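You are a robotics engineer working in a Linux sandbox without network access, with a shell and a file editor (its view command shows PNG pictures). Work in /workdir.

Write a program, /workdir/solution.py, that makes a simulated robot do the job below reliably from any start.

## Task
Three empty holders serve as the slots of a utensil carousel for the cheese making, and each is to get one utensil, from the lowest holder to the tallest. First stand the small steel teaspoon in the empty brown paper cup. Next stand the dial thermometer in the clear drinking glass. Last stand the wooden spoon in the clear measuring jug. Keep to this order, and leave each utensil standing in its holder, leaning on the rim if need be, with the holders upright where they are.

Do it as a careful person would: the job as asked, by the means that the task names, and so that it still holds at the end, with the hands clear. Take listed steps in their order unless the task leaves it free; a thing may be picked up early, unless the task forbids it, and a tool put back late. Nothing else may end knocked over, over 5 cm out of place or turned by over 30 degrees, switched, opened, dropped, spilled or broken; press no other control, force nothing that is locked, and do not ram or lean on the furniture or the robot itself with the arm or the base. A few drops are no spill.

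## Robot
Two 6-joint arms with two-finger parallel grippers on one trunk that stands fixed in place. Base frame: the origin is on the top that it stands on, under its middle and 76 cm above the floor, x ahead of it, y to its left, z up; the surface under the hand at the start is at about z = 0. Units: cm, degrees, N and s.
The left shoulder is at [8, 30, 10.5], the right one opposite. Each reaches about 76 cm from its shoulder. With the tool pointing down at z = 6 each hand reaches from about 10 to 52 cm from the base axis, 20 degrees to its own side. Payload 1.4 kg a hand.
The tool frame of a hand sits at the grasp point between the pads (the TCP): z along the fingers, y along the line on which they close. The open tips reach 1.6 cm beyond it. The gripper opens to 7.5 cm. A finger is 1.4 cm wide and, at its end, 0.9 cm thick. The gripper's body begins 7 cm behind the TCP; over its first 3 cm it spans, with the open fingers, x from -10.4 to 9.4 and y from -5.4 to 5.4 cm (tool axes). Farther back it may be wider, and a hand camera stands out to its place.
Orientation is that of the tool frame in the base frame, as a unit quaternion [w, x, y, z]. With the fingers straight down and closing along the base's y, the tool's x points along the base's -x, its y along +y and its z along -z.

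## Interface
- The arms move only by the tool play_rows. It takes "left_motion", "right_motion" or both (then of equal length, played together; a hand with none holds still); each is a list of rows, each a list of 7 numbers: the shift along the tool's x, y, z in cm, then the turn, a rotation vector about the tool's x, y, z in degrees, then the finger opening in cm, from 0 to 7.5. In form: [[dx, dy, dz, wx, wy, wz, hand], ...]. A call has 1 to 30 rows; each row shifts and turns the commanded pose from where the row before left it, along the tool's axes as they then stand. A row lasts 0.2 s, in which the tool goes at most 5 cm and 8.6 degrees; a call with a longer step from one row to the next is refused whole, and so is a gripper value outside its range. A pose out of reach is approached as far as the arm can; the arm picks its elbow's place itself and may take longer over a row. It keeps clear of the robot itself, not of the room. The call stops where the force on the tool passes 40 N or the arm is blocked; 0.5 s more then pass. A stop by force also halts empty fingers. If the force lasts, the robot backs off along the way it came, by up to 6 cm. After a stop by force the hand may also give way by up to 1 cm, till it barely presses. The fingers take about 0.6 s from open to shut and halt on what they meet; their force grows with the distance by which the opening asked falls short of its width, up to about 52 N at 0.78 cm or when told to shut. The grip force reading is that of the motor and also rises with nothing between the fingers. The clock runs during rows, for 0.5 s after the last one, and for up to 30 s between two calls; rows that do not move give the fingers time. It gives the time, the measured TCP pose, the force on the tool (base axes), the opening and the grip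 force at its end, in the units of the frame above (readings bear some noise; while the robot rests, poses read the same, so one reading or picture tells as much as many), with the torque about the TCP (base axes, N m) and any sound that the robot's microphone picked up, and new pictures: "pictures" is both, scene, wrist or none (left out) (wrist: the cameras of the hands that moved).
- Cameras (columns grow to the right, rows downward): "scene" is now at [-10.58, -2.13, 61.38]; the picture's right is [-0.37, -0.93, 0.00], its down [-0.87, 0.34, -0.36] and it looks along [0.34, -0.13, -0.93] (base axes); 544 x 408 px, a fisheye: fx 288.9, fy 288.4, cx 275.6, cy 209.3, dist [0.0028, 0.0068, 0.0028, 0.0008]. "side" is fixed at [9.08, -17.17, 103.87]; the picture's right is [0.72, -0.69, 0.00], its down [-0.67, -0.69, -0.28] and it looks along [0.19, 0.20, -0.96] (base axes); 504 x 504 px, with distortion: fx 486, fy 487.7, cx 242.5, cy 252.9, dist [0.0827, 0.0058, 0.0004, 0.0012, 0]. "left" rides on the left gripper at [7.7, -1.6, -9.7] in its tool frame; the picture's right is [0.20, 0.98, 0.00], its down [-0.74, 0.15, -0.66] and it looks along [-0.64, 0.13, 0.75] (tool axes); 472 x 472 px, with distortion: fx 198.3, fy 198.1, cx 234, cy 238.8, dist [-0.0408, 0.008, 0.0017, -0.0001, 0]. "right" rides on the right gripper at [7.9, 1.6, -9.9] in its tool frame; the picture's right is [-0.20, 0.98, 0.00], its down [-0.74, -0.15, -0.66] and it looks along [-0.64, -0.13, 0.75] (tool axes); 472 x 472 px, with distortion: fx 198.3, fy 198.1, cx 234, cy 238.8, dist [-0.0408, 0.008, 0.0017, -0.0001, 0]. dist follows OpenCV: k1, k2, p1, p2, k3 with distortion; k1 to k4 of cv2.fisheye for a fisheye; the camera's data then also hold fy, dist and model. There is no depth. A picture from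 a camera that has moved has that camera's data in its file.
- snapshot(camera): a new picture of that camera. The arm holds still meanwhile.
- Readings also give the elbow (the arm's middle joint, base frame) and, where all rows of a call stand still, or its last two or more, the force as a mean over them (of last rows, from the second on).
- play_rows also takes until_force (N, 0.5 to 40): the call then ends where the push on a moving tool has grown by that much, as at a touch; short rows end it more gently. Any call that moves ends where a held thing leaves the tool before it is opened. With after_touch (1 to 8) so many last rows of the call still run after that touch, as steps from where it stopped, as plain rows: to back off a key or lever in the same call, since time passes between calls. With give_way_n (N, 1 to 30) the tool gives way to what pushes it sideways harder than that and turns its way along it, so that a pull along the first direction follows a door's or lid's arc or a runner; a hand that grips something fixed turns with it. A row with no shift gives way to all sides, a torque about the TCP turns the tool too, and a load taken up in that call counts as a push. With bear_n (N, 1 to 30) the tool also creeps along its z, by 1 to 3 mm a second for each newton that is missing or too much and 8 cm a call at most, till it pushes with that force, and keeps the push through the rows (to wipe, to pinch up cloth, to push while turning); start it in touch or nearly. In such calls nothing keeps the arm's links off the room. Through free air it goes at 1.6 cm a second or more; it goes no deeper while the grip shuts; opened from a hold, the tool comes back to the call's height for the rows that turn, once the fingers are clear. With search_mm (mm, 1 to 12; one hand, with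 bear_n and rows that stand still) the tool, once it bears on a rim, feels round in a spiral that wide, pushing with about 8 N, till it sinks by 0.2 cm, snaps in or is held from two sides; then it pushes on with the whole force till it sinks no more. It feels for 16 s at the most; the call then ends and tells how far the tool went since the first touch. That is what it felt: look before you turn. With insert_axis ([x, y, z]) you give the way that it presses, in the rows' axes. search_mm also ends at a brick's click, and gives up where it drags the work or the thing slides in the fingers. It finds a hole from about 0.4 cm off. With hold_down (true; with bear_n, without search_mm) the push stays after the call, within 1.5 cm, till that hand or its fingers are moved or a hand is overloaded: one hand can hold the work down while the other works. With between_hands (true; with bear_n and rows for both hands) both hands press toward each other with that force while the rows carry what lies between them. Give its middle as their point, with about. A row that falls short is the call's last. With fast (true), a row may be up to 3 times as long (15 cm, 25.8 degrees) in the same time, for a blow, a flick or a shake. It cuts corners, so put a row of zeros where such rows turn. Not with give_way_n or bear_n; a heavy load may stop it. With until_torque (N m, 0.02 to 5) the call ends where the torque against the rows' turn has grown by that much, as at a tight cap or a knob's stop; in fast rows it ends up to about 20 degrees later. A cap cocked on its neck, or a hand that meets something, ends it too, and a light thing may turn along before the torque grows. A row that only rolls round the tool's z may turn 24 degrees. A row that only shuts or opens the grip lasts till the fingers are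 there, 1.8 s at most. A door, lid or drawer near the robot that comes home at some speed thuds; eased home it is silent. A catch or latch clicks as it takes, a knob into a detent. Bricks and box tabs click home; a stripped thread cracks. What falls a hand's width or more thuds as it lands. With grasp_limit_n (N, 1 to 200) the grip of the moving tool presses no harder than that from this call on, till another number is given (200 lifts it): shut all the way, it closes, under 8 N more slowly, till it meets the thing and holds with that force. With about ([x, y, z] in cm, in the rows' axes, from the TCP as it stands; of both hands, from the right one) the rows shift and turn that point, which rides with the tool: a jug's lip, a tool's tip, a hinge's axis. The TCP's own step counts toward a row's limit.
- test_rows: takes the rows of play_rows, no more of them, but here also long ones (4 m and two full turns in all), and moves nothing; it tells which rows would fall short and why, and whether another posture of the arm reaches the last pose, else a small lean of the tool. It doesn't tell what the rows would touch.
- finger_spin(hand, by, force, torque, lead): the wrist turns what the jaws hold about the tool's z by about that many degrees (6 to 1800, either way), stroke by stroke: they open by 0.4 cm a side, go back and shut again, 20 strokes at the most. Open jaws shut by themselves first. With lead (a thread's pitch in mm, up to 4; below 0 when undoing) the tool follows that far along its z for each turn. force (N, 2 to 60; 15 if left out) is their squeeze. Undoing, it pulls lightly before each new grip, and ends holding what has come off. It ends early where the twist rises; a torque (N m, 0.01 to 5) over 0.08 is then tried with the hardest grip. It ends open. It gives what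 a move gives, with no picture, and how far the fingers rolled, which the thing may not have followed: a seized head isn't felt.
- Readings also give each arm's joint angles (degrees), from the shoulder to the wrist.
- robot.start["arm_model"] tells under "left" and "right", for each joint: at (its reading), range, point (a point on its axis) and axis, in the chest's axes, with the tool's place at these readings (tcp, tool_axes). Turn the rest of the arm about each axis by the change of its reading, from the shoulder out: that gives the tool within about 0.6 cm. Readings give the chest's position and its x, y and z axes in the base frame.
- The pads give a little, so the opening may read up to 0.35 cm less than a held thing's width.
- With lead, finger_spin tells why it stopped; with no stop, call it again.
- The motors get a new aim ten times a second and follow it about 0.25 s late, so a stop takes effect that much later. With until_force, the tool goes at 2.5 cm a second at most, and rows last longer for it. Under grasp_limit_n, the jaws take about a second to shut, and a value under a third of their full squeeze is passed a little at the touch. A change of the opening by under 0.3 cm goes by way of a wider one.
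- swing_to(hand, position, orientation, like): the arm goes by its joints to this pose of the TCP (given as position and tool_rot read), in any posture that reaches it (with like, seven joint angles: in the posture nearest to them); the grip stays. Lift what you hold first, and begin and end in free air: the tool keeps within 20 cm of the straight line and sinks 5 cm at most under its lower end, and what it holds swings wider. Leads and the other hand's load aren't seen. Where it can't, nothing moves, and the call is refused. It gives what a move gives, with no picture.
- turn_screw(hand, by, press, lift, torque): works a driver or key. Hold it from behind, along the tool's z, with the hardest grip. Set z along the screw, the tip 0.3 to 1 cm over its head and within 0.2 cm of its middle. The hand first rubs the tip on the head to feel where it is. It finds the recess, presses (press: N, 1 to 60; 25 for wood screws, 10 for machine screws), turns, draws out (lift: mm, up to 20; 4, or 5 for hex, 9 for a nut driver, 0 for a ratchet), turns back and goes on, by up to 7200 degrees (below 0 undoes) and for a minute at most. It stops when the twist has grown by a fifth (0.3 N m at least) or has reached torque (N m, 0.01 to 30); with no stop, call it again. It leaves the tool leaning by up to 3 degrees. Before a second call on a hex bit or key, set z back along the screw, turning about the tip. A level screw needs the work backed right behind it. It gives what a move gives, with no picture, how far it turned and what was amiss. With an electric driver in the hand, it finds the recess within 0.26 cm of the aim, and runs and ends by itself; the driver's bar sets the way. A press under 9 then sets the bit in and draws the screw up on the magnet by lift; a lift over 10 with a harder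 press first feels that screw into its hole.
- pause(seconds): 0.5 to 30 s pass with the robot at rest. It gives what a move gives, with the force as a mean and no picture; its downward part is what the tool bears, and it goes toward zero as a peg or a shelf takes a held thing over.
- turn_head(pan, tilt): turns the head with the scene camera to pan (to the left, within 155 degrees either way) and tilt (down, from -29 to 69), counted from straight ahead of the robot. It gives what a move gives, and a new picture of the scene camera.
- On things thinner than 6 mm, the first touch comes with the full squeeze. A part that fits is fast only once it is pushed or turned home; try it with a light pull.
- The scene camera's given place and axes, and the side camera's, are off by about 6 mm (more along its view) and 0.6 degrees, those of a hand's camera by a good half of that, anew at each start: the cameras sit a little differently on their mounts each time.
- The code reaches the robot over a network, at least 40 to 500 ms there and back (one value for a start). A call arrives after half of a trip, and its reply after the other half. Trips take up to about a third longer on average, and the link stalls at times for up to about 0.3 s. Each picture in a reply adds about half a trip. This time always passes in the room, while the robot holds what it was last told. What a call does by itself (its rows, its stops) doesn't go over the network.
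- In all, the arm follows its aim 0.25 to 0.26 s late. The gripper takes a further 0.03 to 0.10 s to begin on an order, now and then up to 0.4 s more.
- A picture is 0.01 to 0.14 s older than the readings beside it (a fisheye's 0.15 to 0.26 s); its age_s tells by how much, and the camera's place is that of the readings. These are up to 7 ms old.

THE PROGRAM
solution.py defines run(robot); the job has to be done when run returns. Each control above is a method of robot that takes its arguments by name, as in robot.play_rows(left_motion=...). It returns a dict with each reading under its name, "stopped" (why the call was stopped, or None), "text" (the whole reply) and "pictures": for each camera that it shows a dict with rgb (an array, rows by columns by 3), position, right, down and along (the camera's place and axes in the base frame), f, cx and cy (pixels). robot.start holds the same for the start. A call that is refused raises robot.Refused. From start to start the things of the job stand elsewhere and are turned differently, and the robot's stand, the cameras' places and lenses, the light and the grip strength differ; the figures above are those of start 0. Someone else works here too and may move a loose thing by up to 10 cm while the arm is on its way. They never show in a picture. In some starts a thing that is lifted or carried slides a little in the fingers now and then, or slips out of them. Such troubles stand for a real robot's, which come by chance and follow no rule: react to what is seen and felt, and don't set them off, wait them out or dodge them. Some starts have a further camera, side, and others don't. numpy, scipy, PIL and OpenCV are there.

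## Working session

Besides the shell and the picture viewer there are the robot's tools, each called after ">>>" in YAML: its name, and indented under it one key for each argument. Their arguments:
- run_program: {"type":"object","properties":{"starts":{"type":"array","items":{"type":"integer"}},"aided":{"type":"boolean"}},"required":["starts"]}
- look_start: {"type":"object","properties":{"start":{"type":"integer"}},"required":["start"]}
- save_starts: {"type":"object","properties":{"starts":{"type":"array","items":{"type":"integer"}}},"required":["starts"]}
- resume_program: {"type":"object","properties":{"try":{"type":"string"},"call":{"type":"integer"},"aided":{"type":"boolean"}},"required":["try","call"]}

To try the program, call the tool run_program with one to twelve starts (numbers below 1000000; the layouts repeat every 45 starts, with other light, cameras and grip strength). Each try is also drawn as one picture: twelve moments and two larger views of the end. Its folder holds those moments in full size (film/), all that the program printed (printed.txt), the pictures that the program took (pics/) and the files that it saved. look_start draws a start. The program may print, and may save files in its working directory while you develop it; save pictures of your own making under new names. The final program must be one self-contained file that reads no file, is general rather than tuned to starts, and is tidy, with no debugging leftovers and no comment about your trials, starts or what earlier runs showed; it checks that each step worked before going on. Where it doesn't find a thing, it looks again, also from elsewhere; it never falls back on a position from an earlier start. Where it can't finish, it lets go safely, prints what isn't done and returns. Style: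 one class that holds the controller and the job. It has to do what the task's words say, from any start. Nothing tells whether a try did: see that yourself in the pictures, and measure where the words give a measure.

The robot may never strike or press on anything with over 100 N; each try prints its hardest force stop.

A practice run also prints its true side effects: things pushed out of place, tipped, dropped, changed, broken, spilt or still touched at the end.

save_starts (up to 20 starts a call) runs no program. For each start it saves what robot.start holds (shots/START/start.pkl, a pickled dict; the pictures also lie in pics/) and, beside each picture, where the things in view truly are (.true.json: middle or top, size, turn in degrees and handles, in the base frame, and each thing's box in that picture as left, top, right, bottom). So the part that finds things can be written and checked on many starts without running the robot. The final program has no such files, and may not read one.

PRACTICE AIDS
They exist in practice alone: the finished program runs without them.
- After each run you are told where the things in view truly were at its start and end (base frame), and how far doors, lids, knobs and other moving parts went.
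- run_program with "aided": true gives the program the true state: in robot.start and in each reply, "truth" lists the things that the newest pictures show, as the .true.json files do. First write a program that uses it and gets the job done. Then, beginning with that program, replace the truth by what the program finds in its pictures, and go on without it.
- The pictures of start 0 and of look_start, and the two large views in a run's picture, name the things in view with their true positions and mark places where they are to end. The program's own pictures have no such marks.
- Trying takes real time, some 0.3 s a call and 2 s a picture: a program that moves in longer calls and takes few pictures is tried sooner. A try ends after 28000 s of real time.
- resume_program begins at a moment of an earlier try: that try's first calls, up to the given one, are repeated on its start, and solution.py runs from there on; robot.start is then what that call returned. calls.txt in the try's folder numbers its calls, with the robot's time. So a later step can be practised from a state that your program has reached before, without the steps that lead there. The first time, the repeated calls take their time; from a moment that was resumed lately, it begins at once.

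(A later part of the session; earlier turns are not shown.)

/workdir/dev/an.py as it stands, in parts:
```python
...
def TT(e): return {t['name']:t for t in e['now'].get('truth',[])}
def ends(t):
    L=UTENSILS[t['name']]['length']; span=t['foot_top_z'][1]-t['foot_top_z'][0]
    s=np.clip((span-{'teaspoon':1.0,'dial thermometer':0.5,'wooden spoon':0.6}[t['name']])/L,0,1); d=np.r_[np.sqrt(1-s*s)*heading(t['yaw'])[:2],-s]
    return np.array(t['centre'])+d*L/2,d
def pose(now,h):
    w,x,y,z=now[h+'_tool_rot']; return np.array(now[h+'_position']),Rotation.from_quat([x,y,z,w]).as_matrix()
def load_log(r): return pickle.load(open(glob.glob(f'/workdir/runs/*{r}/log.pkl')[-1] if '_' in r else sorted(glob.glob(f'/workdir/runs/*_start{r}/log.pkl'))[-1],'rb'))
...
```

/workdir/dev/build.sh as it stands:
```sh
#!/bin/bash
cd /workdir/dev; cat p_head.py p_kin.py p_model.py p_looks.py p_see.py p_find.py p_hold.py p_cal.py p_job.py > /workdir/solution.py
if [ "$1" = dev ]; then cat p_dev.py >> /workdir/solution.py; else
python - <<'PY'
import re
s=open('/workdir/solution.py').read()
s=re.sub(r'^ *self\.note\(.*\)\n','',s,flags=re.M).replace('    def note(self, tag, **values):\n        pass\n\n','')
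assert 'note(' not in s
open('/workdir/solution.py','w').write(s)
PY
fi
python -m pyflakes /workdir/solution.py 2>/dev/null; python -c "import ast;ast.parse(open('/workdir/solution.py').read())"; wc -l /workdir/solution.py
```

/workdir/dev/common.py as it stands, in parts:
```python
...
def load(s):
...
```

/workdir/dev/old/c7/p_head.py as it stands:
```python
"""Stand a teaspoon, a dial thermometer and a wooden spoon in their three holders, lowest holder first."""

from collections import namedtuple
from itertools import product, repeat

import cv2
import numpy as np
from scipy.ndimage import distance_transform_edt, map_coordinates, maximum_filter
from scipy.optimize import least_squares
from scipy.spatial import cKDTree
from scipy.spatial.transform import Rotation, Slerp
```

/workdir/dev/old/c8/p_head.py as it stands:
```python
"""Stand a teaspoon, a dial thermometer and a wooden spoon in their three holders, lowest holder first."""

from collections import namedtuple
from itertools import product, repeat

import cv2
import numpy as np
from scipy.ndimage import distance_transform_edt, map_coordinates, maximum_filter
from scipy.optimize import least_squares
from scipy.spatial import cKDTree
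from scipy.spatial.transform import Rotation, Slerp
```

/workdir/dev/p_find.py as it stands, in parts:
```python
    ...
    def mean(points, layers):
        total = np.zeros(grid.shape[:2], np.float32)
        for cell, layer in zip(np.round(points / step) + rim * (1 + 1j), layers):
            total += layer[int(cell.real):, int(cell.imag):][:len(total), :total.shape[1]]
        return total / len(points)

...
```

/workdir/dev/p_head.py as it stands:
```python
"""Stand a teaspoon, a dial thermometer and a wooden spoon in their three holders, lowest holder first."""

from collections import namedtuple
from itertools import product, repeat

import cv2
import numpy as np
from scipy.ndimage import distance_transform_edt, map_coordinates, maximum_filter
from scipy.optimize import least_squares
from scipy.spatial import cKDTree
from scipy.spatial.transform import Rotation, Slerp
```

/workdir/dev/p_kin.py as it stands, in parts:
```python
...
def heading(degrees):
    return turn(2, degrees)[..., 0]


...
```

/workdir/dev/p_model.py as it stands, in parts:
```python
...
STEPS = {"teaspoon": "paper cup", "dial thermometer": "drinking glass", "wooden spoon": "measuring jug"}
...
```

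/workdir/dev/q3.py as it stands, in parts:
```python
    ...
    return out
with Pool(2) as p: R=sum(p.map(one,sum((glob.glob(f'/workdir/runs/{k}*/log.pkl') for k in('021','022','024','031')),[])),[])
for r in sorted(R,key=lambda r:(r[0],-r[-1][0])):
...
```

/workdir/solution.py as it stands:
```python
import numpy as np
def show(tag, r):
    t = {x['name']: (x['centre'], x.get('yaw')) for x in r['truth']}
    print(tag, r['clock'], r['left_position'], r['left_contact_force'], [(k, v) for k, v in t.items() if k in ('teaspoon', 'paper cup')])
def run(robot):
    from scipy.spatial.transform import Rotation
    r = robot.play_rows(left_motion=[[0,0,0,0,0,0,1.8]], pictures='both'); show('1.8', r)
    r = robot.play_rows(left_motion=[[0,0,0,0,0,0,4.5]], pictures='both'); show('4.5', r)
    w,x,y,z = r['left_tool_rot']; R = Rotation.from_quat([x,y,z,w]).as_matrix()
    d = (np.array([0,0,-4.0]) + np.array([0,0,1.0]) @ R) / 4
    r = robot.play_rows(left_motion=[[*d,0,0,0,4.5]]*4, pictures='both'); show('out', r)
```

```bash
cd /workdir/dev; ./build.sh >/dev/null; cat > y2.py <<'E'
from an import *
rows={n:[] for n in STEPS}
for f in sorted(sum((glob.glob(f'/workdir/runs/{k}*/log.pkl') for k in sys.argv[1:]),[])):
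    try: L=pickle.load(open(f,'rb'))
    except Exception: continue
    for i,e in enumerate(L):
        if e['tag']=='inside':
            n=e['name']; h=STEPS[n]
            looks=[x for x in L[i:] if x['tag']=='look']
            before=[x for x in L[:i] if x['tag']=='look'][-1]
            if len(looks)<2 or n not in TT(looks[0]) or h not in TT(looks[0]) or h not in TT(looks[1]) or h not in TT(before): continue
            a,b=TT(looks[0]),TT(looks[1]); end,d=ends(a[n])
            c=np.array(a[h]['centre'][:2])-(1.4*heading(a[h]['yaw'])[:2] if 'jug' in h else 0)
            pos,tool=np.array(e['now'][e['hand']+'_position']),None
            g=-e['held'][2][0][0]
            lean=np.degrees(np.arccos(-d[2]))
            u=d[:2]/np.linalg.norm(d[:2])
            rows[n].append((f[14:26],a[n]['foot_top_z'][0],np.linalg.norm(np.subtract(b[h]['centre'],a[h]['centre'])),np.linalg.norm(np.subtract(TT(before)[h]['centre'],a[h]['centre'])),lean,g,(end[:2]-c)@u,np.cross(np.r_[u,0],np.r_[end[:2]-c,0])[2],pos[2]))
for n in STEPS:
    r=rows[n]; z=np.array([x[1] for x in r]); m=np.array([x[2] for x in r]); m0=np.array([x[3] for x in r])
    print(n,len(r),'end z pct',np.percentile(z,[0,5,25,50,75,95,100]).round(1),'move after',np.percentile(m,[50,75,90,95,100]).round(1),'before',np.percentile(m0,[50,75,90,95,100]).round(1))
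    for x in sorted(r,key=lambda x:-x[2])[:8]: print('   ',x[0],'z %.1f move %.1f pre %.1f lean %.0f grip %.1f along %.1f across %.1f tcp z %.1f'%x[1:])
    if n=='teaspoon':
        for lo,hi in((0,1),(1,1.5),(1.5,2),(2,2.5),(2.5,3),(3,9)):
            k=(z>=lo)&(z<hi); print('  z',lo,hi,k.sum(),m[k].mean().round(2) if k.any() else '',m[k].max().round(1) if k.any() else '')
        print('  leans',np.percentile([x[4] for x in r],[5,25,50,75,95]).round(),'along',np.percentile([x[6] for x in r],[5,25,50,75,95]).round(1),'across',np.percentile([x[7] for x in r],[5,25,50,75,95]).round(1), 'tcp',np.percentile([x[8] for x in r],[0,5,25,50,75,95]).round(1))
E
python y2.py 03 04
```

```text
Traceback (most recent call last):
  File "/workdir/dev/y2.py", line 7, in <module>
    if e['tag']=='inside':
       ~^^^^^^^
TypeError: list indices must be integers or slices, not str
```

```bash
cd /workdir/dev; sed -i "s/    for i,e in enumerate(L):/    if not isinstance(L,list) or not L or not isinstance(L[0],dict): continue\n    for i,e in enumerate(L):/" y2.py; python y2.py 02 03 04 2>&1 | tail -45
```

```text
Traceback (most recent call last):
  File "/workdir/dev/y2.py", line 8, in <module>
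    if e['tag']=='inside':
       ~^^^^^^^
KeyError: 'tag'
```

```bash
cd /workdir/dev; sed -i "s/or not isinstance(L\[0\],dict): continue/or not isinstance(L[0],dict) or 'tag' not in L[0]: continue/" y2.py; python y2.py 02 03 04 2>&1 | tail -45
```

```text
teaspoon 82 end z pct [0.4 0.9 1.4 1.6 1.8 2.4 4.7] move after [0. 0. 0. 0. 3.] before [0. 0. 0. 0. 0.]
    044_start206 z 2.8 move 3.0 pre 0.0 lean 26 grip 9.6 along 0.7 across 0.5 tcp z 11.5
    043_start190 z 1.1 move 0.3 pre 0.0 lean 22 grip 9.1 along 0.4 across -1.9 tcp z 10.9
    022_start100 z 1.8 move 0.2 pre 0.0 lean 31 grip 9.4 along 1.0 across -1.1 tcp z 11.2
    043_start194 z 0.9 move 0.1 pre 0.0 lean 22 grip 10.1 along 0.4 across 1.5 tcp z 12.0
    021_start107 z 1.5 move 0.0 pre 0.0 lean 22 grip 9.4 along -0.1 across 0.6 tcp z 11.2
    021_start109 z 1.6 move 0.0 pre 0.0 lean 25 grip 9.7 along 1.3 across -1.1 tcp z 11.9
    021_start113 z 2.2 move 0.0 pre 0.0 lean 22 grip 8.8 along 1.0 across -0.1 tcp z 10.6
    022_start112 z 2.2 move 0.0 pre 0.0 lean 32 grip 11.5 along 0.0 across 0.0 tcp z 12.3
  z 0 1 6 0.02 0.1
  z 1 1.5 21 0.02 0.3
  z 1.5 2 39 0.01 0.2
  z 2 2.5 12 0.0 0.0
  z 2.5 3 2 1.51 3.0
  z 3 9 2 0.0 0.0
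  leans [21. 22. 23. 25. 29.] along [0.1 0.3 0.7 0.9 1.3] across [-1.3 -0.5 -0.1  0.5  1. ] tcp [10.1 10.5 11.1 11.4 11.8 12.7]
dial thermometer 82 end z pct [-0.2 -0.2  0.   0.1  0.6  2.1  3.9] move after [0.  0.  0.  0.1 0.2] before [0.  0.  0.3 0.6 1.3]
    043_start194 z -0.1 move 0.2 pre 0.2 lean 21 grip 17.0 along 0.1 across -1.4 tcp z 16.6
    022_start118 z 0.1 move 0.2 pre 0.2 lean 21 grip 15.5 along -0.0 across -0.9 tcp z 15.5
    022_start100 z 0.1 move 0.2 pre 0.2 lean 23 grip 17.0 along 0.1 across 0.2 tcp z 16.2
    043_start190 z -0.1 move 0.1 pre 0.4 lean 21 grip 16.9 along 0.2 across -1.5 tcp z 16.2
    033_start147 z -0.1 move 0.1 pre 0.9 lean 26 grip 16.8 along 1.5 across -0.2 tcp z 15.7
    021_start107 z 0.6 move 0.0 pre 0.0 lean 24 grip 17.3 along 1.7 across 0.2 tcp z 17.4
    021_start109 z 1.4 move 0.0 pre 0.0 lean 30 grip 17.3 along 2.3 across 0.3 tcp z 17.3
    021_start113 z 1.8 move 0.0 pre 0.0 lean 27 grip 17.4 along 2.3 across 0.3 tcp z 17.7
wooden spoon 82 end z pct [0.2 0.5 1.  1.2 1.5 1.9 2.8] move after [0.  0.1 0.1 0.1 0.4] before [0. 0. 0. 0. 0.]
    039_start161 z 1.7 move 0.4 pre 0.0 lean 16 grip 20.9 along -0.9 across -0.5 tcp z 20.3
    024_start121 z 1.4 move 0.1 pre 0.0 lean 10 grip 19.1 along -0.6 across -0.7 tcp z 20.0
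    024_start126 z 0.6 move 0.1 pre 0.0 lean 8 grip 19.3 along -2.1 across -0.5 tcp z 20.1
    031_start130 z 0.8 move 0.1 pre 0.0 lean 8 grip 22.1 along -1.6 across -1.0 tcp z 23.1
    031_start134 z 1.2 move 0.1 pre 0.0 lean 10 grip 20.2 along -1.4 across -0.9 tcp z 21.0
    033_start141 z 1.8 move 0.1 pre 0.0 lean 9 grip 18.6 along -1.5 across -0.2 tcp z 19.7
    033_start151 z 1.3 move 0.1 pre 0.0 lean 9 grip 19.2 along -1.6 across -0.2 tcp z 20.1
    036_start154 z 1.3 move 0.1 pre 0.0 lean 9 grip 19.4 along -1.6 across -0.7 tcp z 20.4
```

```bash
cd /workdir/dev; cat > y3.py <<'E'
from an import *
nr=0; out=[]
for f in sorted(sum((glob.glob(f'/workdir/runs/{k}*/log.pkl') for k in sys.argv[1:]),[])):
    try: L=pickle.load(open(f,'rb'))
    except Exception: continue
    if not isinstance(L,list) or not L or not isinstance(L[0],dict) or 'tag' not in L[0]: continue
    nr+=1
    for i,e in enumerate(L):
        if e['tag']=='release' and e['w']<0.06:
            hand,n,_=e['held']; p=np.array(e['now'][hand+'_position'])
            nxt=[x for x in L[i:] if x['tag']=='look' and n in TT(x)]
            g=[x for x in L[:i] if x['tag']=='gripped'][-1]
            if nxt:
                t=TT(nxt[0])[n]; out.append((f[14:26],n[:4],p,t['centre'],np.linalg.norm((t['centre']-p)[:2]),e['now']['clock']-g['now']['clock']))
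print(nr,'runs',len(out),'slips')
for o in sorted(out,key=lambda o:(o[1],o[2][2])): print(o[0],o[1],o[2].round(),o[3],'%.0f'%o[4],'t%.0f'%o[5])
E
python y3.py 02 03 04
```

```text
93 runs 30 slips
044_start211 dial [39. 50.  5.] [38.3, 44.3, 0.6] 5 t2
044_start201 dial [ 39. -12.   5.] [38.8, -15.9, 0.6] 4 t1
043_start193 dial [ 24. -11.   5.] [24.6, -15.2, 0.6] 4 t1
044_start209 dial [17. -2.  5.] [19.7, -5.6, 0.6] 4 t2
044_start206 dial [34. 31.  5.] [34.3, 29.3, 0.6] 1 t2
041_start170 dial [20. -6. 18.] [13.5, 4.8, 0.6] 12 t4
037_start165 dial [39. 46. 19.] [34.6, 41.0, 0.6] 7 t4
044_start212 dial [38. 10. 19.] [37.6, 5.7, 4.7] 4 t4
041_start169 teas [ 15. -10.   4.] [12.9, -8.2, 0.7] 3 t2
044_start201 teas [ 29. -18.   5.] [29.4, -19.9, 0.7] 2 t2
036_start152 teas [ 10. -12.   8.] [14.6, -13.7, 0.7] 5 t3
043_start194 teas [18. -6. 13.] [19.2, -6.6, 0.7] 1 t4
031_start130 teas [15. -9. 17.] [14.4, -11.5, 0.7] 2 t4
039_start157 teas [ 10. -11.  18.] [16.1, -11.4, 0.7] 6 t4
041_start174 teas [19. -8. 18.] [17.4, -13.2, 0.7] 6 t4
037_start161 teas [17. 14. 19.] [10.7, 18.9, 0.8] 8 t4
033_start141 teas [ 22. -18.  21.] [19.1, -13.5, 0.7] 6 t6
041_start173 teas [ 18. -15.  24.] [-2.7, -26.1, 0.7] 24 t7
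043_start200 wood [26. 16.  5.] [25.6, 20.6, 0.8] 5 t2
037_start155 wood [25. 18.  5.] [24.2, 22.5, 0.8] 4 t2
043_start193 wood [22. 14.  5.] [21.8, 17.2, 0.8] 3 t1
043_start192 wood [26. 20.  5.] [24.2, 16.8, 0.8] 4 t1
044_start209 wood [25.  9.  6.] [22.2, 11.0, 0.8] 3 t3
043_start197 wood [19. 17. 13.] [18.1, 10.2, 0.8] 7 t4
043_start193 wood [23. 13. 16.] [23.0, 16.1, 0.8] 3 t3
041_start170 wood [24. 24. 17.] [24.2, 20.4, 0.8] 4 t4
044_start211 wood [20. 52. 18.] [19.5, 53.6, 0.8] 1 t4
043_start200 wood [26. 16. 18.] [25.6, 21.2, 0.8] 6 t4
039_start157 wood [20. 16. 19.] [21.5, 17.5, 0.8] 2 t4
039_start205 wood [11. 13. 19.] [7.5, 9.0, 0.8] 5 t5
```

```bash
cd /workdir; cmp solution.py dev/old/clean_042.py && cmp solution.py runs/042_start177/solution.py && echo same; grep -c "" solution.py; grep -nE "truth|open\(|pickle|note\(|print\(" solution.py; grep -n "^class " solution.py
```

```text
same
1455
1448:                print(f"Stopped: {reason}.")
1451:                print(f"Not done: the {name} does not stand in the {holder}.")
739:class UtensilJob:
```

>>> run_program:
  starts: [213,214,215,216,217,218,219,220,221,222,223,224]

```text
start 213: the program ran to its end; ended at 190 s after 86 calls; force stops 0; side effects: none; picture: runs/046_start213/film.png
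truly, at the start (base frame, cm): teaspoon middle [26.2, -28.9, 0.7], turned -78.0 degrees; paper cup middle [37.0, -23.0, 4.0], turned -90.0 degrees; dial thermometer middle [38.5, -5.4, 0.6], turned -90.0 degrees; drinking glass middle [52.0, -5.8, 5.6], turned 139.0 degrees; wooden spoon middle [20.6, 11.6, 0.8], turned 97.0 degrees; measuring jug middle [43.8, 16.8, 7.3], turned 175.0 degrees; paper cup of salt middle [38.1, -39.7, 4.0], turned 10.0 degrees; ricotta basket middle [52.0, 33.5, 3.6], turned -90.0 degrees; dough scraper middle [51.1, -28.2, 0.9], turned -93.0 degrees; dough scraper middle [52.7, -32.4, 0.6], turned 90.0 degrees; ladle middle [31.5, 57.0, 4.4], turned -88.0 degrees; ricotta basket middle [65.0, 34.0, 3.6], turned -73.0 degrees; hob plus button middle [45.6, -57.7, 3.8], slid to -0.0 (shut 0.0, open 0.2); steel dish middle [32.7, -56.5, 1.6], turned -90.0 degrees; hob minus button middle [49.6, -57.7, 3.8], slid to -0.0 (shut 0.0, open 0.2); colander middle [57.0, 55.0, 6.3], turned -70.0 degrees
truly, at the end (base frame, cm): teaspoon middle [38.7, -22.0, 5.8], turned -140.0 degrees; paper cup middle [37.0, -23.0, 4.0], turned -90.0 degrees; dial thermometer middle [55.4, -8.0, 11.1], turned 148.0 degrees; drinking glass middle [52.0, -5.8, 5.6], turned 140.0 degrees; wooden spoon middle [43.7, 13.2, 12.9], turned 62.0 degrees; measuring jug middle [43.8, 16.8, 7.3], turned 175.0 degrees
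truly, parts that move: hob plus button slides from 0 (shut) to 2 (open) mm: -0 at the start, -0 to -0 on the way, -0 at the end; hob minus button slides from 0 (shut) to 2 (open) mm: -0 at the start, -0 to -0 on the way, -0 at the end; dial turns from 0 (shut) to 355 (open) degrees: 0 at the start, 0 to 0 on the way, 0 at the end

start 214: the program ran to its end; ended at 381 s after 219 calls; force stops 0; side effects: none; picture: runs/046_start214/film.png
truly, at the start (base frame, cm): teaspoon middle [12.8, -9.5, 0.7], turned -169.0 degrees; paper cup middle [28.0, -5.7, 4.0], turned 81.0 degrees; dial thermometer middle [38.5, 4.6, 0.6], turned -90.0 degrees; drinking glass middle [52.2, -3.7, 5.6], turned 151.0 degrees; wooden spoon middle [20.6, 17.1, 0.8], turned 70.0 degrees; measuring jug middle [51.3, 13.8, 7.3], turned 81.0 degrees; paper cup of salt middle [38.1, -29.7, 4.0], turned 10.0 degrees; dough scraper middle [52.7, -22.4, 0.6], turned 90.0 degrees; ricotta basket middle [52.0, 43.5, 3.6], turned -90.0 degrees; hob plus button middle [45.6, -47.7, 3.8], slid to -0.0 (shut 0.0, open 0.2); steel dish middle [32.7, -46.5, 1.6], turned -90.0 degrees; hob minus button middle [49.6, -47.7, 3.8], slid to -0.0 (shut 0.0, open 0.2); dough scraper middle [51.1, -18.2, 0.9], turned -93.0 degrees; ricotta basket middle [65.0, 44.0, 3.6], turned -73.0 degrees; skimmer middle [33.8, -59.6, 2.0], turned -86.0 degrees; hob power button middle [64.0, -47.7, 3.8], slid to -0.0 (shut 0.0, open 0.2)
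truly, at the end (base frame, cm): teaspoon middle [28.3, -4.4, 5.6], turned -94.0 degrees; paper cup middle [28.1, -5.6, 4.0], turned 82.0 degrees; dial thermometer middle [55.6, -5.7, 11.1], turned 153.0 degrees; drinking glass middle [52.2, -3.7, 5.6], turned 151.0 degrees; wooden spoon middle [51.9, 8.5, 12.8], turned 102.0 degrees; measuring jug middle [51.3, 13.8, 7.3], turned 81.0 degrees
truly, parts that move: hob plus button slides from 0 (shut) to 2 (open) mm: -0 at the start, -0 to -0 on the way, -0 at the end; hob minus button slides from 0 (shut) to 2 (open) mm: -0 at the start, -0 to -0 on the way, -0 at the end; hob power button slides from 0 (shut) to 2 (open) mm: -0 at the start, -0 to -0 on the way, -0 at the end

start 215: the program ran to its end; ended at 273 s after 112 calls; force stops 0; side effects: none; picture: runs/046_start215/film.png
truly, at the start (base frame, cm): teaspoon middle [17.8, -9.1, 0.7], turned -95.0 degrees; paper cup middle [32.0, -18.0, 4.0], turned -90.0 degrees; dial thermometer middle [33.5, -0.4, 0.6], turned -90.0 degrees; drinking glass middle [47.3, -4.3, 5.6], turned -172.0 degrees; wooden spoon middle [22.9, 20.0, 0.8], turned -106.0 degrees; measuring jug middle [43.0, 13.5, 7.3], turned -90.0 degrees; paper cup of salt middle [33.1, -34.7, 4.0], turned 10.0 degrees; dough scraper middle [47.7, -27.4, 0.6], turned 90.0 degrees; ricotta basket middle [47.0, 38.5, 3.6], turned -90.0 degrees; dough scraper middle [46.1, -23.2, 0.9], turned -93.0 degrees; ricotta basket middle [60.0, 39.0, 3.6], turned -73.0 degrees; hob plus button middle [40.6, -52.7, 3.8], slid to -0.0 (shut 0.0, open 0.2); hob minus button middle [44.6, -52.7, 3.8], slid to -0.0 (shut 0.0, open 0.2); steel dish middle [27.7, -51.5, 1.6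], turned -90.0 degrees; egg middle [66.1, -36.5, 3.3], turned 23.0 degrees; ladle middle [26.5, 62.0, 4.4], turned -88.0 degrees
truly, at the end (base frame, cm): teaspoon middle [33.2, -17.3, 5.6], turned -130.0 degrees; paper cup middle [32.0, -18.2, 4.0], turned -91.0 degrees; dial thermometer middle [51.1, -5.7, 11.2], turned 153.0 degrees; drinking glass middle [47.3, -4.3, 5.6], turned -172.0 degrees; wooden spoon middle [42.4, 11.3, 12.9], turned 78.0 degrees; measuring jug middle [43.0, 13.5, 7.3], turned -90.0 degrees
truly, parts that move: hob plus button slides from 0 (shut) to 2 (open) mm: -0 at the start, -0 to -0 on the way, -0 at the end; hob minus button slides from 0 (shut) to 2 (open) mm: -0 at the start, -0 to -0 on the way, -0 at the end

start 216: the program ran to its end; ended at 296 s after 148 calls; force stops 0; side effects: none; picture: runs/046_start216/film.png
truly, at the start (base frame, cm): teaspoon middle [14.8, -10.5, 0.7], turned 61.0 degrees; paper cup middle [37.0, -13.0, 4.0], turned -90.0 degrees; dial thermometer middle [38.5, 4.6, 0.6], turned -90.0 degrees; drinking glass middle [53.0, 2.6, 5.6], turned -105.0 degrees; wooden spoon middle [19.7, 14.5, 0.8], turned -111.0 degrees; measuring jug middle [51.6, 23.3, 7.3], turned 83.0 degrees; paper cup of salt middle [38.1, -29.7, 4.0], turned 10.0 degrees; dough scraper middle [52.7, -22.4, 0.6], turned 90.0 degrees; ricotta basket middle [52.0, 43.5, 3.6], turned -90.0 degrees; hob plus button middle [45.6, -47.7, 3.8], slid to -0.0 (shut 0.0, open 0.2); steel dish middle [32.7, -46.5, 1.6], turned -90.0 degrees; hob minus button middle [49.6, -47.7, 3.8], slid to -0.0 (shut 0.0, open 0.2); dough scraper middle [51.1, -18.2, 0.9], turned -93.0 degrees; ricotta basket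 middle [65.0, 44.0, 3.6], turned -73.0 degrees; skimmer middle [33.8, -59.6, 2.0], turned -86.0 degrees; ladle middle [31.5, 67.0, 4.4], turned -88.0 degrees
truly, at the end (base frame, cm): teaspoon middle [37.3, -14.3, 5.6], turned 113.0 degrees; paper cup middle [37.0, -13.1, 4.0], turned -91.0 degrees; dial thermometer middle [53.8, -1.3, 11.1], turned 104.0 degrees; drinking glass middle [53.0, 2.6, 5.6], turned -104.0 degrees; wooden spoon middle [50.4, 17.0, 12.7], turned 99.0 degrees; measuring jug middle [51.5, 23.2, 7.3], turned 84.0 degrees
truly, parts that move: hob plus button slides from 0 (shut) to 2 (open) mm: -0 at the start, -0 to -0 on the way, -0 at the end; hob minus button slides from 0 (shut) to 2 (open) mm: -0 at the start, -0 to -0 on the way, -0 at the end

start 217: the program ran to its end; ended at 191 s after 112 calls; force stops 0; side effects: none; picture: runs/046_start217/film.png
truly, at the start (base frame, cm): teaspoon middle [19.7, -16.9, 0.7], turned 34.0 degrees; paper cup middle [37.0, -23.0, 4.0], turned -90.0 degrees; dial thermometer middle [38.5, -5.4, 0.6], turned -90.0 degrees; drinking glass middle [53.8, -8.8, 5.6], turned -82.0 degrees; wooden spoon middle [19.6, 6.5, 0.8], turned -58.0 degrees; measuring jug middle [50.5, 13.1, 7.3], turned 79.0 degrees; paper cup of salt middle [38.1, -39.7, 4.0], turned 10.0 degrees; ricotta basket middle [52.0, 33.5, 3.6], turned -90.0 degrees; dough scraper middle [51.1, -28.2, 0.9], turned -93.0 degrees; dough scraper middle [52.7, -32.4, 0.6], turned 90.0 degrees; ladle middle [31.5, 57.0, 4.4], turned -88.0 degrees; ricotta basket middle [65.0, 34.0, 3.6], turned -73.0 degrees; hob plus button middle [45.6, -57.7, 3.8], slid to -0.0 (shut 0.0, open 0.2); steel dish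 middle [32.7, -56.5, 1.6], turned -90.0 degrees; hob minus button middle [49.6, -57.7, 3.8], slid to -0.0 (shut 0.0, open 0.2); colander middle [57.0, 55.0, 6.3], turned -70.0 degrees
truly, at the end (base frame, cm): teaspoon middle [36.7, -24.4, 5.6], turned 97.0 degrees; paper cup middle [37.0, -23.0, 4.0], turned -90.0 degrees; dial thermometer middle [56.4, -11.8, 11.1], turned 131.0 degrees; drinking glass middle [53.8, -8.8, 5.6], turned -82.0 degrees; wooden spoon middle [47.9, 15.0, 13.0], turned -75.0 degrees; measuring jug middle [49.6, 12.9, 7.3], turned 82.0 degrees
truly, parts that move: hob plus button slides from 0 (shut) to 2 (open) mm: -0 at the start, -0 to -0 on the way, -0 at the end; hob minus button slides from 0 (shut) to 2 (open) mm: -0 at the start, -0 to -0 on the way, -0 at the end; hob power button slides from 0 (shut) to 2 (open) mm: -0 at the start, -0 to -0 on the way, -0 at the end

start 218: the program ran to its end; ended at 219 s after 84 calls; force stops 0; side effects: none; picture: runs/046_start218/film.png
truly, at the start (base frame, cm): teaspoon middle [23.5, -8.3, 0.7], turned 3.0 degrees; paper cup middle [26.8, -17.7, 4.0], turned -178.0 degrees; dial thermometer middle [48.4, 7.4, 0.6], turned 7.0 degrees; drinking glass middle [51.9, -7.9, 5.6], turned -103.0 degrees; wooden spoon middle [24.3, 12.4, 0.8], turned 121.0 degrees; measuring jug middle [47.2, 22.2, 7.3], turned 91.0 degrees; paper cup of salt middle [38.1, -34.7, 4.0], turned 10.0 degrees; dough scraper middle [52.7, -27.4, 0.6], turned 90.0 degrees; dough scraper middle [51.1, -23.2, 0.9], turned -93.0 degrees; hob plus button middle [45.6, -52.7, 3.8], slid to -0.0 (shut 0.0, open 0.2); steel dish middle [32.7, -51.5, 1.6], turned -90.0 degrees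; ricotta basket middle [52.0, 38.5, 3.6], turned -90.0 degrees; hob minus button middle [49.6, -52.7, 3.8], slid to -0.0 (shut 0.0, open 0.2); ladle middle [31.5, 62.0, 4.4], turned -88.0 degrees; egg middle [71.1, -36.5, 3.3], turned 23.0 degrees; hob power button middle [64.0, -52.7, 3.8], slid to -0.0 (shut 0.0, open 0.2)
truly, at the end (base frame, cm): teaspoon middle [26.5, -19.0, 5.6], turned 59.0 degrees; paper cup middle [26.8, -17.7, 4.0], turned -178.0 degrees; dial thermometer middle [47.9, -7.7, 11.1], turned 2.0 degrees; drinking glass middle [51.9, -7.9, 5.6], turned -103.0 degrees; wooden spoon middle [47.4, 16.3, 12.5], turned 89.0 degrees; measuring jug middle [47.2, 22.2, 7.3], turned 91.0 degrees
truly, parts that move: hob plus button slides from 0 (shut) to 2 (open) mm: -0 at the start, -0 to -0 on the way, -0 at the end; hob minus button slides from 0 (shut) to 2 (open) mm: -0 at the start, -0 to -0 on the way, -0 at the end; hob power button slides from 0 (shut) to 2 (open) mm: -0 at the start, -0 to -0 on the way, -0 at the end

start 219: the program ran to its end; ended at 186 s after 86 calls; force stops 0; side effects: none; picture: runs/046_start219/film.png
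truly, at the start (base frame, cm): teaspoon middle [21.7, -9.5, 0.7], turned -31.0 degrees; paper cup middle [37.0, -23.0, 4.0], turned -90.0 degrees; dial thermometer middle [38.5, -5.4, 0.6], turned -90.0 degrees; drinking glass middle [52.7, -12.4, 5.6], turned -98.0 degrees; wooden spoon middle [24.9, 12.8, 0.8], turned 99.0 degrees; measuring jug middle [51.6, 14.2, 7.3], turned 106.0 degrees; paper cup of salt middle [38.1, -39.7, 4.0], turned 10.0 degrees; ricotta basket middle [52.0, 33.5, 3.6], turned -90.0 degrees; dough scraper middle [51.1, -28.2, 0.9], turned -93.0 degrees; dough scraper middle [52.7, -32.4, 0.6], turned 90.0 degrees; ladle middle [31.5, 57.0, 4.4], turned -88.0 degrees; ricotta basket middle [65.0, 34.0, 3.6], turned -73.0 degrees; hob plus button middle [45.6, -57.7, 3.8], slid to -0.0 (shut 0.0, open 0.2); steel dish middle [32.7, -56.5, 1.6], turned -90.0 degrees; hob minus button middle [49.6, -57.7, 3.8], slid to -0.0 (shut 0.0, open 0.2); colander middle [57.0, 55.0, 6.3], turned -70.0 degrees
truly, at the end (base frame, cm): teaspoon middle [38.1, -22.5, 5.6], turned -159.0 degrees; paper cup middle [37.0, -23.0, 4.0], turned -90.0 degrees; dial thermometer middle [51.1, -8.8, 11.2], turned -60.0 degrees; drinking glass middle [52.7, -12.4, 5.6], turned -98.0 degrees; wooden spoon middle [53.1, 8.4, 12.5], turned 113.0 degrees; measuring jug middle [51.6, 14.2, 7.3], turned 106.0 degrees
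truly, parts that move: hob plus button slides from 0 (shut) to 2 (open) mm: -0 at the start, -0 to -0 on the way, -0 at the end; hob minus button slides from 0 (shut) to 2 (open) mm: -0 at the start, -0 to -0 on the way, -0 at the end; hob power button slides from 0 (shut) to 2 (open) mm: -0 at the start, -0 to -0 on the way, -0 at the end

start 220: the program ran to its end; ended at 235 s after 137 calls; force stops 0; side effects: none; picture: runs/046_start220/film.png
truly, at the start (base frame, cm): teaspoon middle [15.8, -7.2, 0.7], turned 72.0 degrees; paper cup middle [37.0, -3.0, 4.0], turned -90.0 degrees; dial thermometer middle [24.6, 31.0, 0.6], turned 137.0 degrees; drinking glass middle [50.8, 11.2, 5.6], turned 28.0 degrees; wooden spoon middle [17.6, 16.3, 0.8], turned -177.0 degrees; measuring jug middle [49.5, 31.1, 7.3], turned -171.0 degrees; hob plus button middle [45.6, -37.7, 3.8], slid to -0.0 (shut 0.0, open 0.2); paper cup of salt middle [38.1, -19.7, 4.0], turned 10.0 degrees; steel dish middle [32.7, -36.5, 1.6], turned -90.0 degrees; hob minus button middle [49.6, -37.7, 3.8], slid to -0.0 (shut 0.0, open 0.2); skimmer middle [33.8, -49.6, 2.0], turned -86.0 degrees; dough scraper middle [52.7, -12.4, 0.6], turned 90.0 degrees; hob power button middle [64.0, -37.7, 3.8], slid to -0.0 (shut 0.0, open 0.2); ricotta basket middle [52.0, 53.5, 3.6], turned -90.0 degrees; dough scraper middle [51.1, -8.2, 0.9], turned -93.0 degrees; induction hob middle [54.8, -55.5, 3.0], turned -90.0 degrees
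truly, at the end (base frame, cm): teaspoon middle [37.2, -4.2, 5.6], turned 100.0 degrees; paper cup middle [37.0, -2.9, 4.0], turned -90.0 degrees; dial thermometer middle [50.0, 7.3, 11.1], turned 82.0 degrees; drinking glass middle [50.8, 11.2, 5.6], turned 28.0 degrees; wooden spoon middle [53.0, 28.2, 12.9], turned 127.0 degrees; measuring jug middle [49.4, 31.1, 7.3], turned -171.0 degrees
truly, parts that move: hob plus button slides from 0 (shut) to 2 (open) mm: -0 at the start, -0 to -0 on the way, -0 at the end; hob minus button slides from 0 (shut) to 2 (open) mm: -0 at the start, -0 to -0 on the way, -0 at the end; hob power button slides from 0 (shut) to 2 (open) mm: -0 at the start, -0 to -0 on the way, -0 at the end

start 221: the program ran to its end; ended at 250 s after 112 calls; force stops 0; side effects: none; picture: runs/046_start221/film.png
truly, at the start (base frame, cm): teaspoon middle [24.5, -16.8, 0.7], turned -61.0 degrees; paper cup middle [37.0, -18.0, 4.0], turned -90.0 degrees; dial thermometer middle [38.5, -0.4, 0.6], turned -90.0 degrees; drinking glass middle [52.2, -8.9, 5.6], turned 98.0 degrees; wooden spoon middle [19.9, 5.4, 0.8], turned -120.0 degrees; measuring jug middle [48.0, 13.5, 7.3], turned -90.0 degrees; paper cup of salt middle [38.1, -34.7, 4.0], turned 10.0 degrees; dough scraper middle [52.7, -27.4, 0.6], turned 90.0 degrees; ricotta basket middle [52.0, 38.5, 3.6], turned -90.0 degrees; dough scraper middle [51.1, -23.2, 0.9], turned -93.0 degrees; hob plus button middle [45.6, -52.7, 3.8], slid to -0.0 (shut 0.0, open 0.2); steel dish middle [32.7, -51.5, 1.6], turned -90.0 degrees; hob minus button middle [49.6, -52.7, 3.8], slid to -0.0 (shut 0.0, open 0.2); ladle middle [31.5, 62.0, 4.4], turned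 -88.0 degrees; ricotta basket middle [65.0, 39.0, 3.6], turned -73.0 degrees; egg middle [71.1, -36.5, 3.3], turned 23.0 degrees
truly, at the end (base frame, cm): teaspoon middle [38.3, -17.3, 5.7], turned -127.0 degrees; paper cup middle [36.9, -18.2, 4.0], turned -89.0 degrees; dial thermometer middle [49.5, -6.0, 11.2], turned -42.0 degrees; drinking glass middle [52.2, -8.9, 5.6], turned 98.0 degrees; wooden spoon middle [51.7, 14.4, 12.9], turned 168.0 degrees; measuring jug middle [48.0, 13.5, 7.3], turned -90.0 degrees
truly, parts that move: hob plus button slides from 0 (shut) to 2 (open) mm: -0 at the start, -0 to -0 on the way, -0 at the end; hob minus button slides from 0 (shut) to 2 (open) mm: -0 at the start, -0 to -0 on the way, -0 at the end; hob power button slides from 0 (shut) to 2 (open) mm: -0 at the start, -0 to -0 on the way, -0 at the end

start 222: the program ran to its end; ended at 205 s after 98 calls; force stops 0; side effects: none; picture: runs/046_start222/film.png
truly, at the start (base frame, cm): teaspoon middle [14.2, 13.8, 0.7], turned 101.0 degrees; paper cup middle [37.0, 17.0, 4.0], turned -90.0 degrees; dial thermometer middle [38.5, 34.6, 0.6], turned -90.0 degrees; drinking glass middle [53.4, 26.3, 5.6], turned -86.0 degrees; wooden spoon middle [18.3, 53.2, 0.8], turned 139.0 degrees; measuring jug middle [50.7, 54.9, 7.3], turned 100.0 degrees; skimmer middle [33.8, -29.6, 2.0], turned -86.0 degrees; steel dish middle [32.7, -16.5, 1.6], turned -90.0 degrees; dough scraper middle [51.1, 11.8, 0.9], turned -93.0 degrees; hob plus button middle [45.6, -17.7, 3.8], slid to -0.0 (shut 0.0, open 0.2); hob minus button middle [49.6, -17.7, 3.8], slid to -0.0 (shut 0.0, open 0.2); stock pot middle [54.8, -38.1, 13.6], turned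 -90.0 degrees; induction hob middle [54.8, -35.5, 3.0], turned -90.0 degrees; dough scraper middle [52.7, 7.6, 0.6], turned 90.0 degrees; paper cup of salt middle [38.1, 0.3, 4.0], turned 10.0 degrees; hob power button middle [64.0, -17.7, 3.8], slid to -0.0 (shut 0.0, open 0.2)
truly, at the end (base frame, cm): teaspoon middle [37.7, 16.0, 5.5], turned 132.0 degrees; paper cup middle [37.0, 17.0, 4.0], turned -90.0 degrees; dial thermometer middle [52.1, 22.7, 11.2], turned 70.0 degrees; drinking glass middle [53.5, 26.3, 5.6], turned -89.0 degrees; wooden spoon middle [51.7, 49.2, 12.5], turned 102.0 degrees; measuring jug middle [50.6, 54.9, 7.3], turned 100.0 degrees; stock pot middle [54.8, -38.1, 13.6], turned -90.0 degrees
truly, parts that move: hob plus button slides from 0 (shut) to 2 (open) mm: -0 at the start, -0 to -0 on the way, -0 at the end; hob minus button slides from 0 (shut) to 2 (open) mm: -0 at the start, -0 to -0 on the way, -0 at the end; hob power button slides from 0 (shut) to 2 (open) mm: -0 at the start, -0 to -0 on the way, -0 at the end

start 223: the program ran to its end; ended at 384 s after 175 calls; force stops 0; side effects: none; picture: runs/046_start223/film.png
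truly, at the start (base frame, cm): teaspoon middle [23.2, -22.7, 0.7], turned -49.0 degrees; paper cup middle [37.0, -18.0, 4.0], turned -90.0 degrees; dial thermometer middle [38.5, -0.4, 0.6], turned -90.0 degrees; drinking glass middle [53.6, -8.4, 5.6], turned 2.0 degrees; wooden spoon middle [26.0, 12.8, 0.8], turned 79.0 degrees; measuring jug middle [48.0, 13.5, 7.3], turned -90.0 degrees; paper cup of salt middle [38.1, -34.7, 4.0], turned 10.0 degrees; ricotta basket middle [52.0, 38.5, 3.6], turned -90.0 degrees; dough scraper middle [52.7, -27.4, 0.6], turned 90.0 degrees; dough scraper middle [51.1, -23.2, 0.9], turned -93.0 degrees; hob plus button middle [45.6, -52.7, 3.8], slid to -0.0 (shut 0.0, open 0.2); steel dish middle [32.7, -51.5, 1.6], turned -90.0 degrees; hob minus button middle [49.6, -52.7, 3.8], slid to -0.0 (shut 0.0, open 0.2); ladle middle [31.5, 62.0, 4.4], turned -88.0 degrees; ricotta basket middle [65.0, 39.0, 3.6], turned -73.0 degrees; hob power button middle [64.0, -52.7, 3.8], slid to -0.0 (shut 0.0, open 0.2)
truly, at the end (base frame, cm): teaspoon middle [37.6, -17.2, 5.6], turned -141.0 degrees; paper cup middle [36.7, -18.4, 4.0], turned -90.0 degrees; dial thermometer middle [49.8, -7.4, 11.1], turned -10.0 degrees; drinking glass middle [53.7, -8.4, 5.6], turned 2.0 degrees; wooden spoon middle [46.6, 11.5, 12.9], turned 61.0 degrees; measuring jug middle [48.0, 13.6, 7.3], turned -90.0 degrees
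truly, parts that move: hob plus button slides from 0 (shut) to 2 (open) mm: -0 at the start, -0 to -0 on the way, -0 at the end; hob minus button slides from 0 (shut) to 2 (open) mm: -0 at the start, -0 to -0 on the way, -0 at the end; hob power button slides from 0 (shut) to 2 (open) mm: -0 at the start, -0 to -0 on the way, -0 at the end

start 224: the program ran to its end; ended at 331 s after 150 calls; force stops 0; side effects: none; picture: runs/046_start224/film.png
truly, at the start (base frame, cm): teaspoon middle [20.8, -35.8, 0.7], turned -113.0 degrees; paper cup middle [37.0, -33.0, 4.0], turned -90.0 degrees; dial thermometer middle [42.1, -12.3, 0.6], turned -92.0 degrees; drinking glass middle [54.0, -7.9, 5.6], turned 90.0 degrees; wooden spoon middle [19.3, -13.1, 0.8], turned -25.0 degrees; measuring jug middle [41.8, 7.9, 7.3], turned 176.0 degrees; ladle middle [31.5, 47.0, 4.4], turned -88.0 degrees; ricotta basket middle [52.0, 23.5, 3.6], turned -90.0 degrees; dough scraper middle [51.1, -38.2, 0.9], turned -93.0 degrees; paper cup of salt middle [38.1, -49.7, 4.0], turned 10.0 degrees; colander middle [57.0, 45.0, 6.3], turned -70.0 degrees; dough scraper middle [52.7, -42.4, 0.6], turned 90.0 degrees; ricotta basket middle [65.0, 24.0, 3.6], turned -73.0 degrees; cheesecloth middle [10.1, 47.9, 0.0]; ricotta basket middle [78.0, 24.5, 3.6], turned -56.0 degrees; steel dish middle [32.7, -66.5, 1.6], turned -90.0 degrees
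truly, at the end (base frame, cm): teaspoon middle [38.7, -32.0, 5.7], turned -165.0 degrees; paper cup middle [37.0, -33.0, 4.0], turned -90.0 degrees; dial thermometer middle [57.2, -10.3, 11.1], turned 145.0 degrees; drinking glass middle [54.0, -7.9, 5.6], turned 90.0 degrees; wooden spoon middle [41.2, 10.9, 13.0], turned -61.0 degrees; measuring jug middle [41.8, 7.9, 7.3], turned 176.0 degrees
truly, parts that move: hob plus button slides from 0 (shut) to 2 (open) mm: -0 at the start, -0 to -0 on the way, -0 at the end; hob minus button slides from 0 (shut) to 2 (open) mm: -0 at the start, -0 to -0 on the way, -0 at the end; dial turns from 0 (shut) to 355 (open) degrees: 0 at the start, 0 to 0 on the way, 0 at the end
```

```bash
cd /workdir; cat runs/046_start*/printed.txt | wc -c; python - <<'E'
from PIL import Image, ImageDraw
import glob
W=Image.new('RGB',(4*470,3*375))
for i,s in enumerate(range(213,225)):
    im=Image.open(sorted(glob.glob(f'/workdir/runs/046_start{s}/film/*.png'))[-1]).convert('RGB'); w,h=im.size
    t=im.crop((int(w*.24),int(h*.1),int(w*.72),int(h*.71))).resize((470,375),Image.LANCZOS); ImageDraw.Draw(t).text((5,5),str(s),fill=(255,255,0)); W.paste(t,(i%4*470,i//4*375))
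W.save('/workdir/view/end046.png')
E
cat > dev/y4.py <<'E'
import glob,os,json,sys
for d in sorted(sum((glob.glob(f'/workdir/runs/{k}_start*') for k in sys.argv[1:]),[])):
    P={}
    for f in glob.glob(d+'/pics/*.json'):
        if 'true' in f: continue
        k,c=os.path.basename(f)[:-5].split('_'); P.setdefault(int(k),{})[c]=f
    prev=None;o=''
    for k in sorted(P):
        if k<12: prev=k; continue
        w=[c for c in P[k] if c in('left','right')]
        gap=k-prev; prev=k
        o+=f" {w[0][0].upper() if w else 's'}{gap}"
    print(d[-12:],o)
E
python dev/y4.py 042 046 | cut -c1-420; python dev/y4.py 043 | sed -n '4,5p' | cut -c1-420
```

```text
0
042_start177  L10 L2 L2 s5 s8 s5 s6 L3 L2 L2 s5 s9 s2 s5 s6 L3 L2 L2 s4 s7 s2 s2 s4 s5
042_start178  R32 R2 R2 s5 s8 s5 s6 L3 s3 L5 L2 L2 s4 s7 L3 L2 L2 s4 L7 L2 L2 s7 R3 R2 R2 s4 s7 s4 s5 L2 L2 L2 s4 s6 s4 s5
042_start179  R30 R2 R2 s5 s9 R30 R2 R2 s5 s8 s2 s5 s6 R3 R2 R2 s4 R3 R2 R2 s4 s7 s4 s5 R10 R2 R2 s4 s8 R12 R2 R2 s4 s6 s4 s5
042_start180  L22 L2 L2 s5 s8 s5 s6 R3 R2 R2 s4 L3 L2 L2 s4 s7 s2 s5 s5 L3 L2 L2 s4 s8 s4 s5
042_start181  R3 R2 R2 s5 s8 s2 s5 s6 L3 L2 L2 s5 s8 s5 s6 L3 L2 L2 s4 s7 s2 s4 s5
042_start182  L3 L2 L2 s5 L8 L2 L2 s8 R3 R2 R2 s5 s7 s5 s6 R3 R2 R2 s4 s8 s4 s5 L10 L2 L2 s4 s7 s4 s5
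042_start183  L3 L2 L2 s5 s8 s5 s6 R3 R2 R2 s5 s7 s5 s6 L3 L2 L2 s4 s7 s4 s5
042_start184  R10 R2 R2 s5 s9 R34 R2 R2 s4 R37 R2 R2 s4 s7 s1 s1 s1 s1 R38 R2 R2 s4 s7 s1 s1 s1 s1 s1 s3 s3 s1 s1 s3 R37 R2 s4 s1 s1 s1 s1 R39 R2 R2 s4 s6 s1 s1 s1 s1 R147 R2 R2 s5 R152 R2 R2 s4 s6 s4 s5 L2 L2 L2 s4 L6 L2 L2 s6 R2 R2 R2 s4 s6 s4 s5 R9 R2 R2 s4 s6 s2 s4 s5
042_start185  R14 R2 R2 s5 s8 s5 s6 L3 L2 L2 s5 s7 s5 s6 L19 L2 L2 s4 s7 s2 s4 s5
042_start186  R29 R2 R2 s5 s8 s2 s5 s6 R3 R2 R2 s4 s7 s2 s5 s6 L11 L2 L2 s4 s8 s2 s4 s5
042_start187  R7 R2 R2 s5 s8 s2 s5 s6 L3 L2 L2 s5 L7 L2 L2 s7 R3 R2 R2 s4 s8 s2 s4 s5 L18 L2 L2 s4 s6 s4 s5
042_start188  R12 R2 R2 s5 R8 R2 R2 s8 R3 R2 R2 s5 s7 s5 s6 R3 R2 R2 s4 s7 L25 L2 L2 s4 L6 L2 L2 s6 R2 R2 R2 s4 s6 s4 s5 L2 L2 L2 s4 s7 L2 L2 L2 s4 s6 s2 s2 s2 s2 s4 s5
046_start213  R3 R2 R2 s5 s8 s5 s6 R3 R2 R2 s5 s7 s5 s6 L3 L2 L2 s4 s7 s2 s4 s5
046_start214  L3 L2 L2 s5 s8 R30 R2 R2 s5 R8 R2 R2 s7 R22 R2 R2 s4 s8 R25 R2 R2 s4 s7 s4 s5 R2 R2 R2 s4 s6 s4 s5 L12 L2 L2 s4 s6 s4 s5
046_start215  R3 R2 R2 s5 s8 s5 s6 L3 L2 L2 s5 L7 L2 L2 s7 R3 R2 R2 s4 s8 s4 s5 L3 L2 L2 s4 s8 s4 s5
046_start216  L13 L2 L2 s5 s8 s5 s6 L3 L2 L2 s5 L7 L2 L2 s7 L3 L2 L2 s4 s7 s2 s4 s5 L24 L2 L2 s4 s7 s2 s4 s5 s1 s1 s1 s1
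046_start217  L23 L2 L2 s6 s8 s5 s6 R3 R2 R2 s5 s8 s5 s6 R10 R2 R2 s4 s7 s4 s5
046_start218  L3 L2 L2 s5 s8 s5 s6 L3 L2 L2 s5 s7 s5 s6 L3 L2 L2 s4 s7 s4 s5
046_start219  R3 R2 R2 s5 s8 s5 s6 R3 R2 R2 s5 s7 s5 s6 L3 L2 L2 s4 s7 s2 s4 s5
046_start220  L3 L2 L2 s4 L11 L2 L2 s5 s8 s5 s6 L10 L2 L2 s4 s7 s5 s5 L30 L2 L2 s4 s7 s2 s4 s5
046_start221  R3 R2 R2 s5 s8 s2 s5 s6 L3 L2 L2 s5 L7 L2 L2 s7 R3 R2 R2 s4 s7 s4 s5 L3 L2 L2 s4 s7 s4 s5
046_start222  L10 L2 L2 s5 s8 s5 s6 L3 L2 L2 s4 s9 s2 s5 s6 L3 L2 L2 s4 s7 s2 s2 s4 s5
046_start223  R34 R2 R2 s5 s8 s5 s6 L3 L2 L2 s5 s8 L3 L2 L2 s4 s8 L3 L2 L2 s4 L7 L2 L2 s7 R2 R2 R2 s4 s6 s4 s5 L2 L2 L2 s4 s6 s2 s4 s5
046_start224  s1 s1 s1 s1 R31 R2 R2 s5 s8 s5 s6 R3 R2 R2 s5 R9 R2 R2 s7 R3 R2 R2 s4 s7 s4 s5 R10 R2 R2 s4 s6 s2 s4 s5
043_start192  R3 R2 R2 s5 s8 s5 s6 L3 L2 L2 s5 s7 s2 s5 s6 L3 L2 L2 s4 s8 L3 L2 L2 s4 s3 L3 L2 L2 s4 s6 s2 s4 s5
043_start193  L3 L2 L2 s5 s8 s5 s6 L3 L2 L2 s5 L7 L2 L2 s7 R3 R2 R2 s4 s8 R3 R2 R2 s4 s6 s4 s5 L8 L2 L2 s4 s7 L9 L2 L2 s4 s7 L2 L2 L2 s4 s6 s2 s4 s5
```

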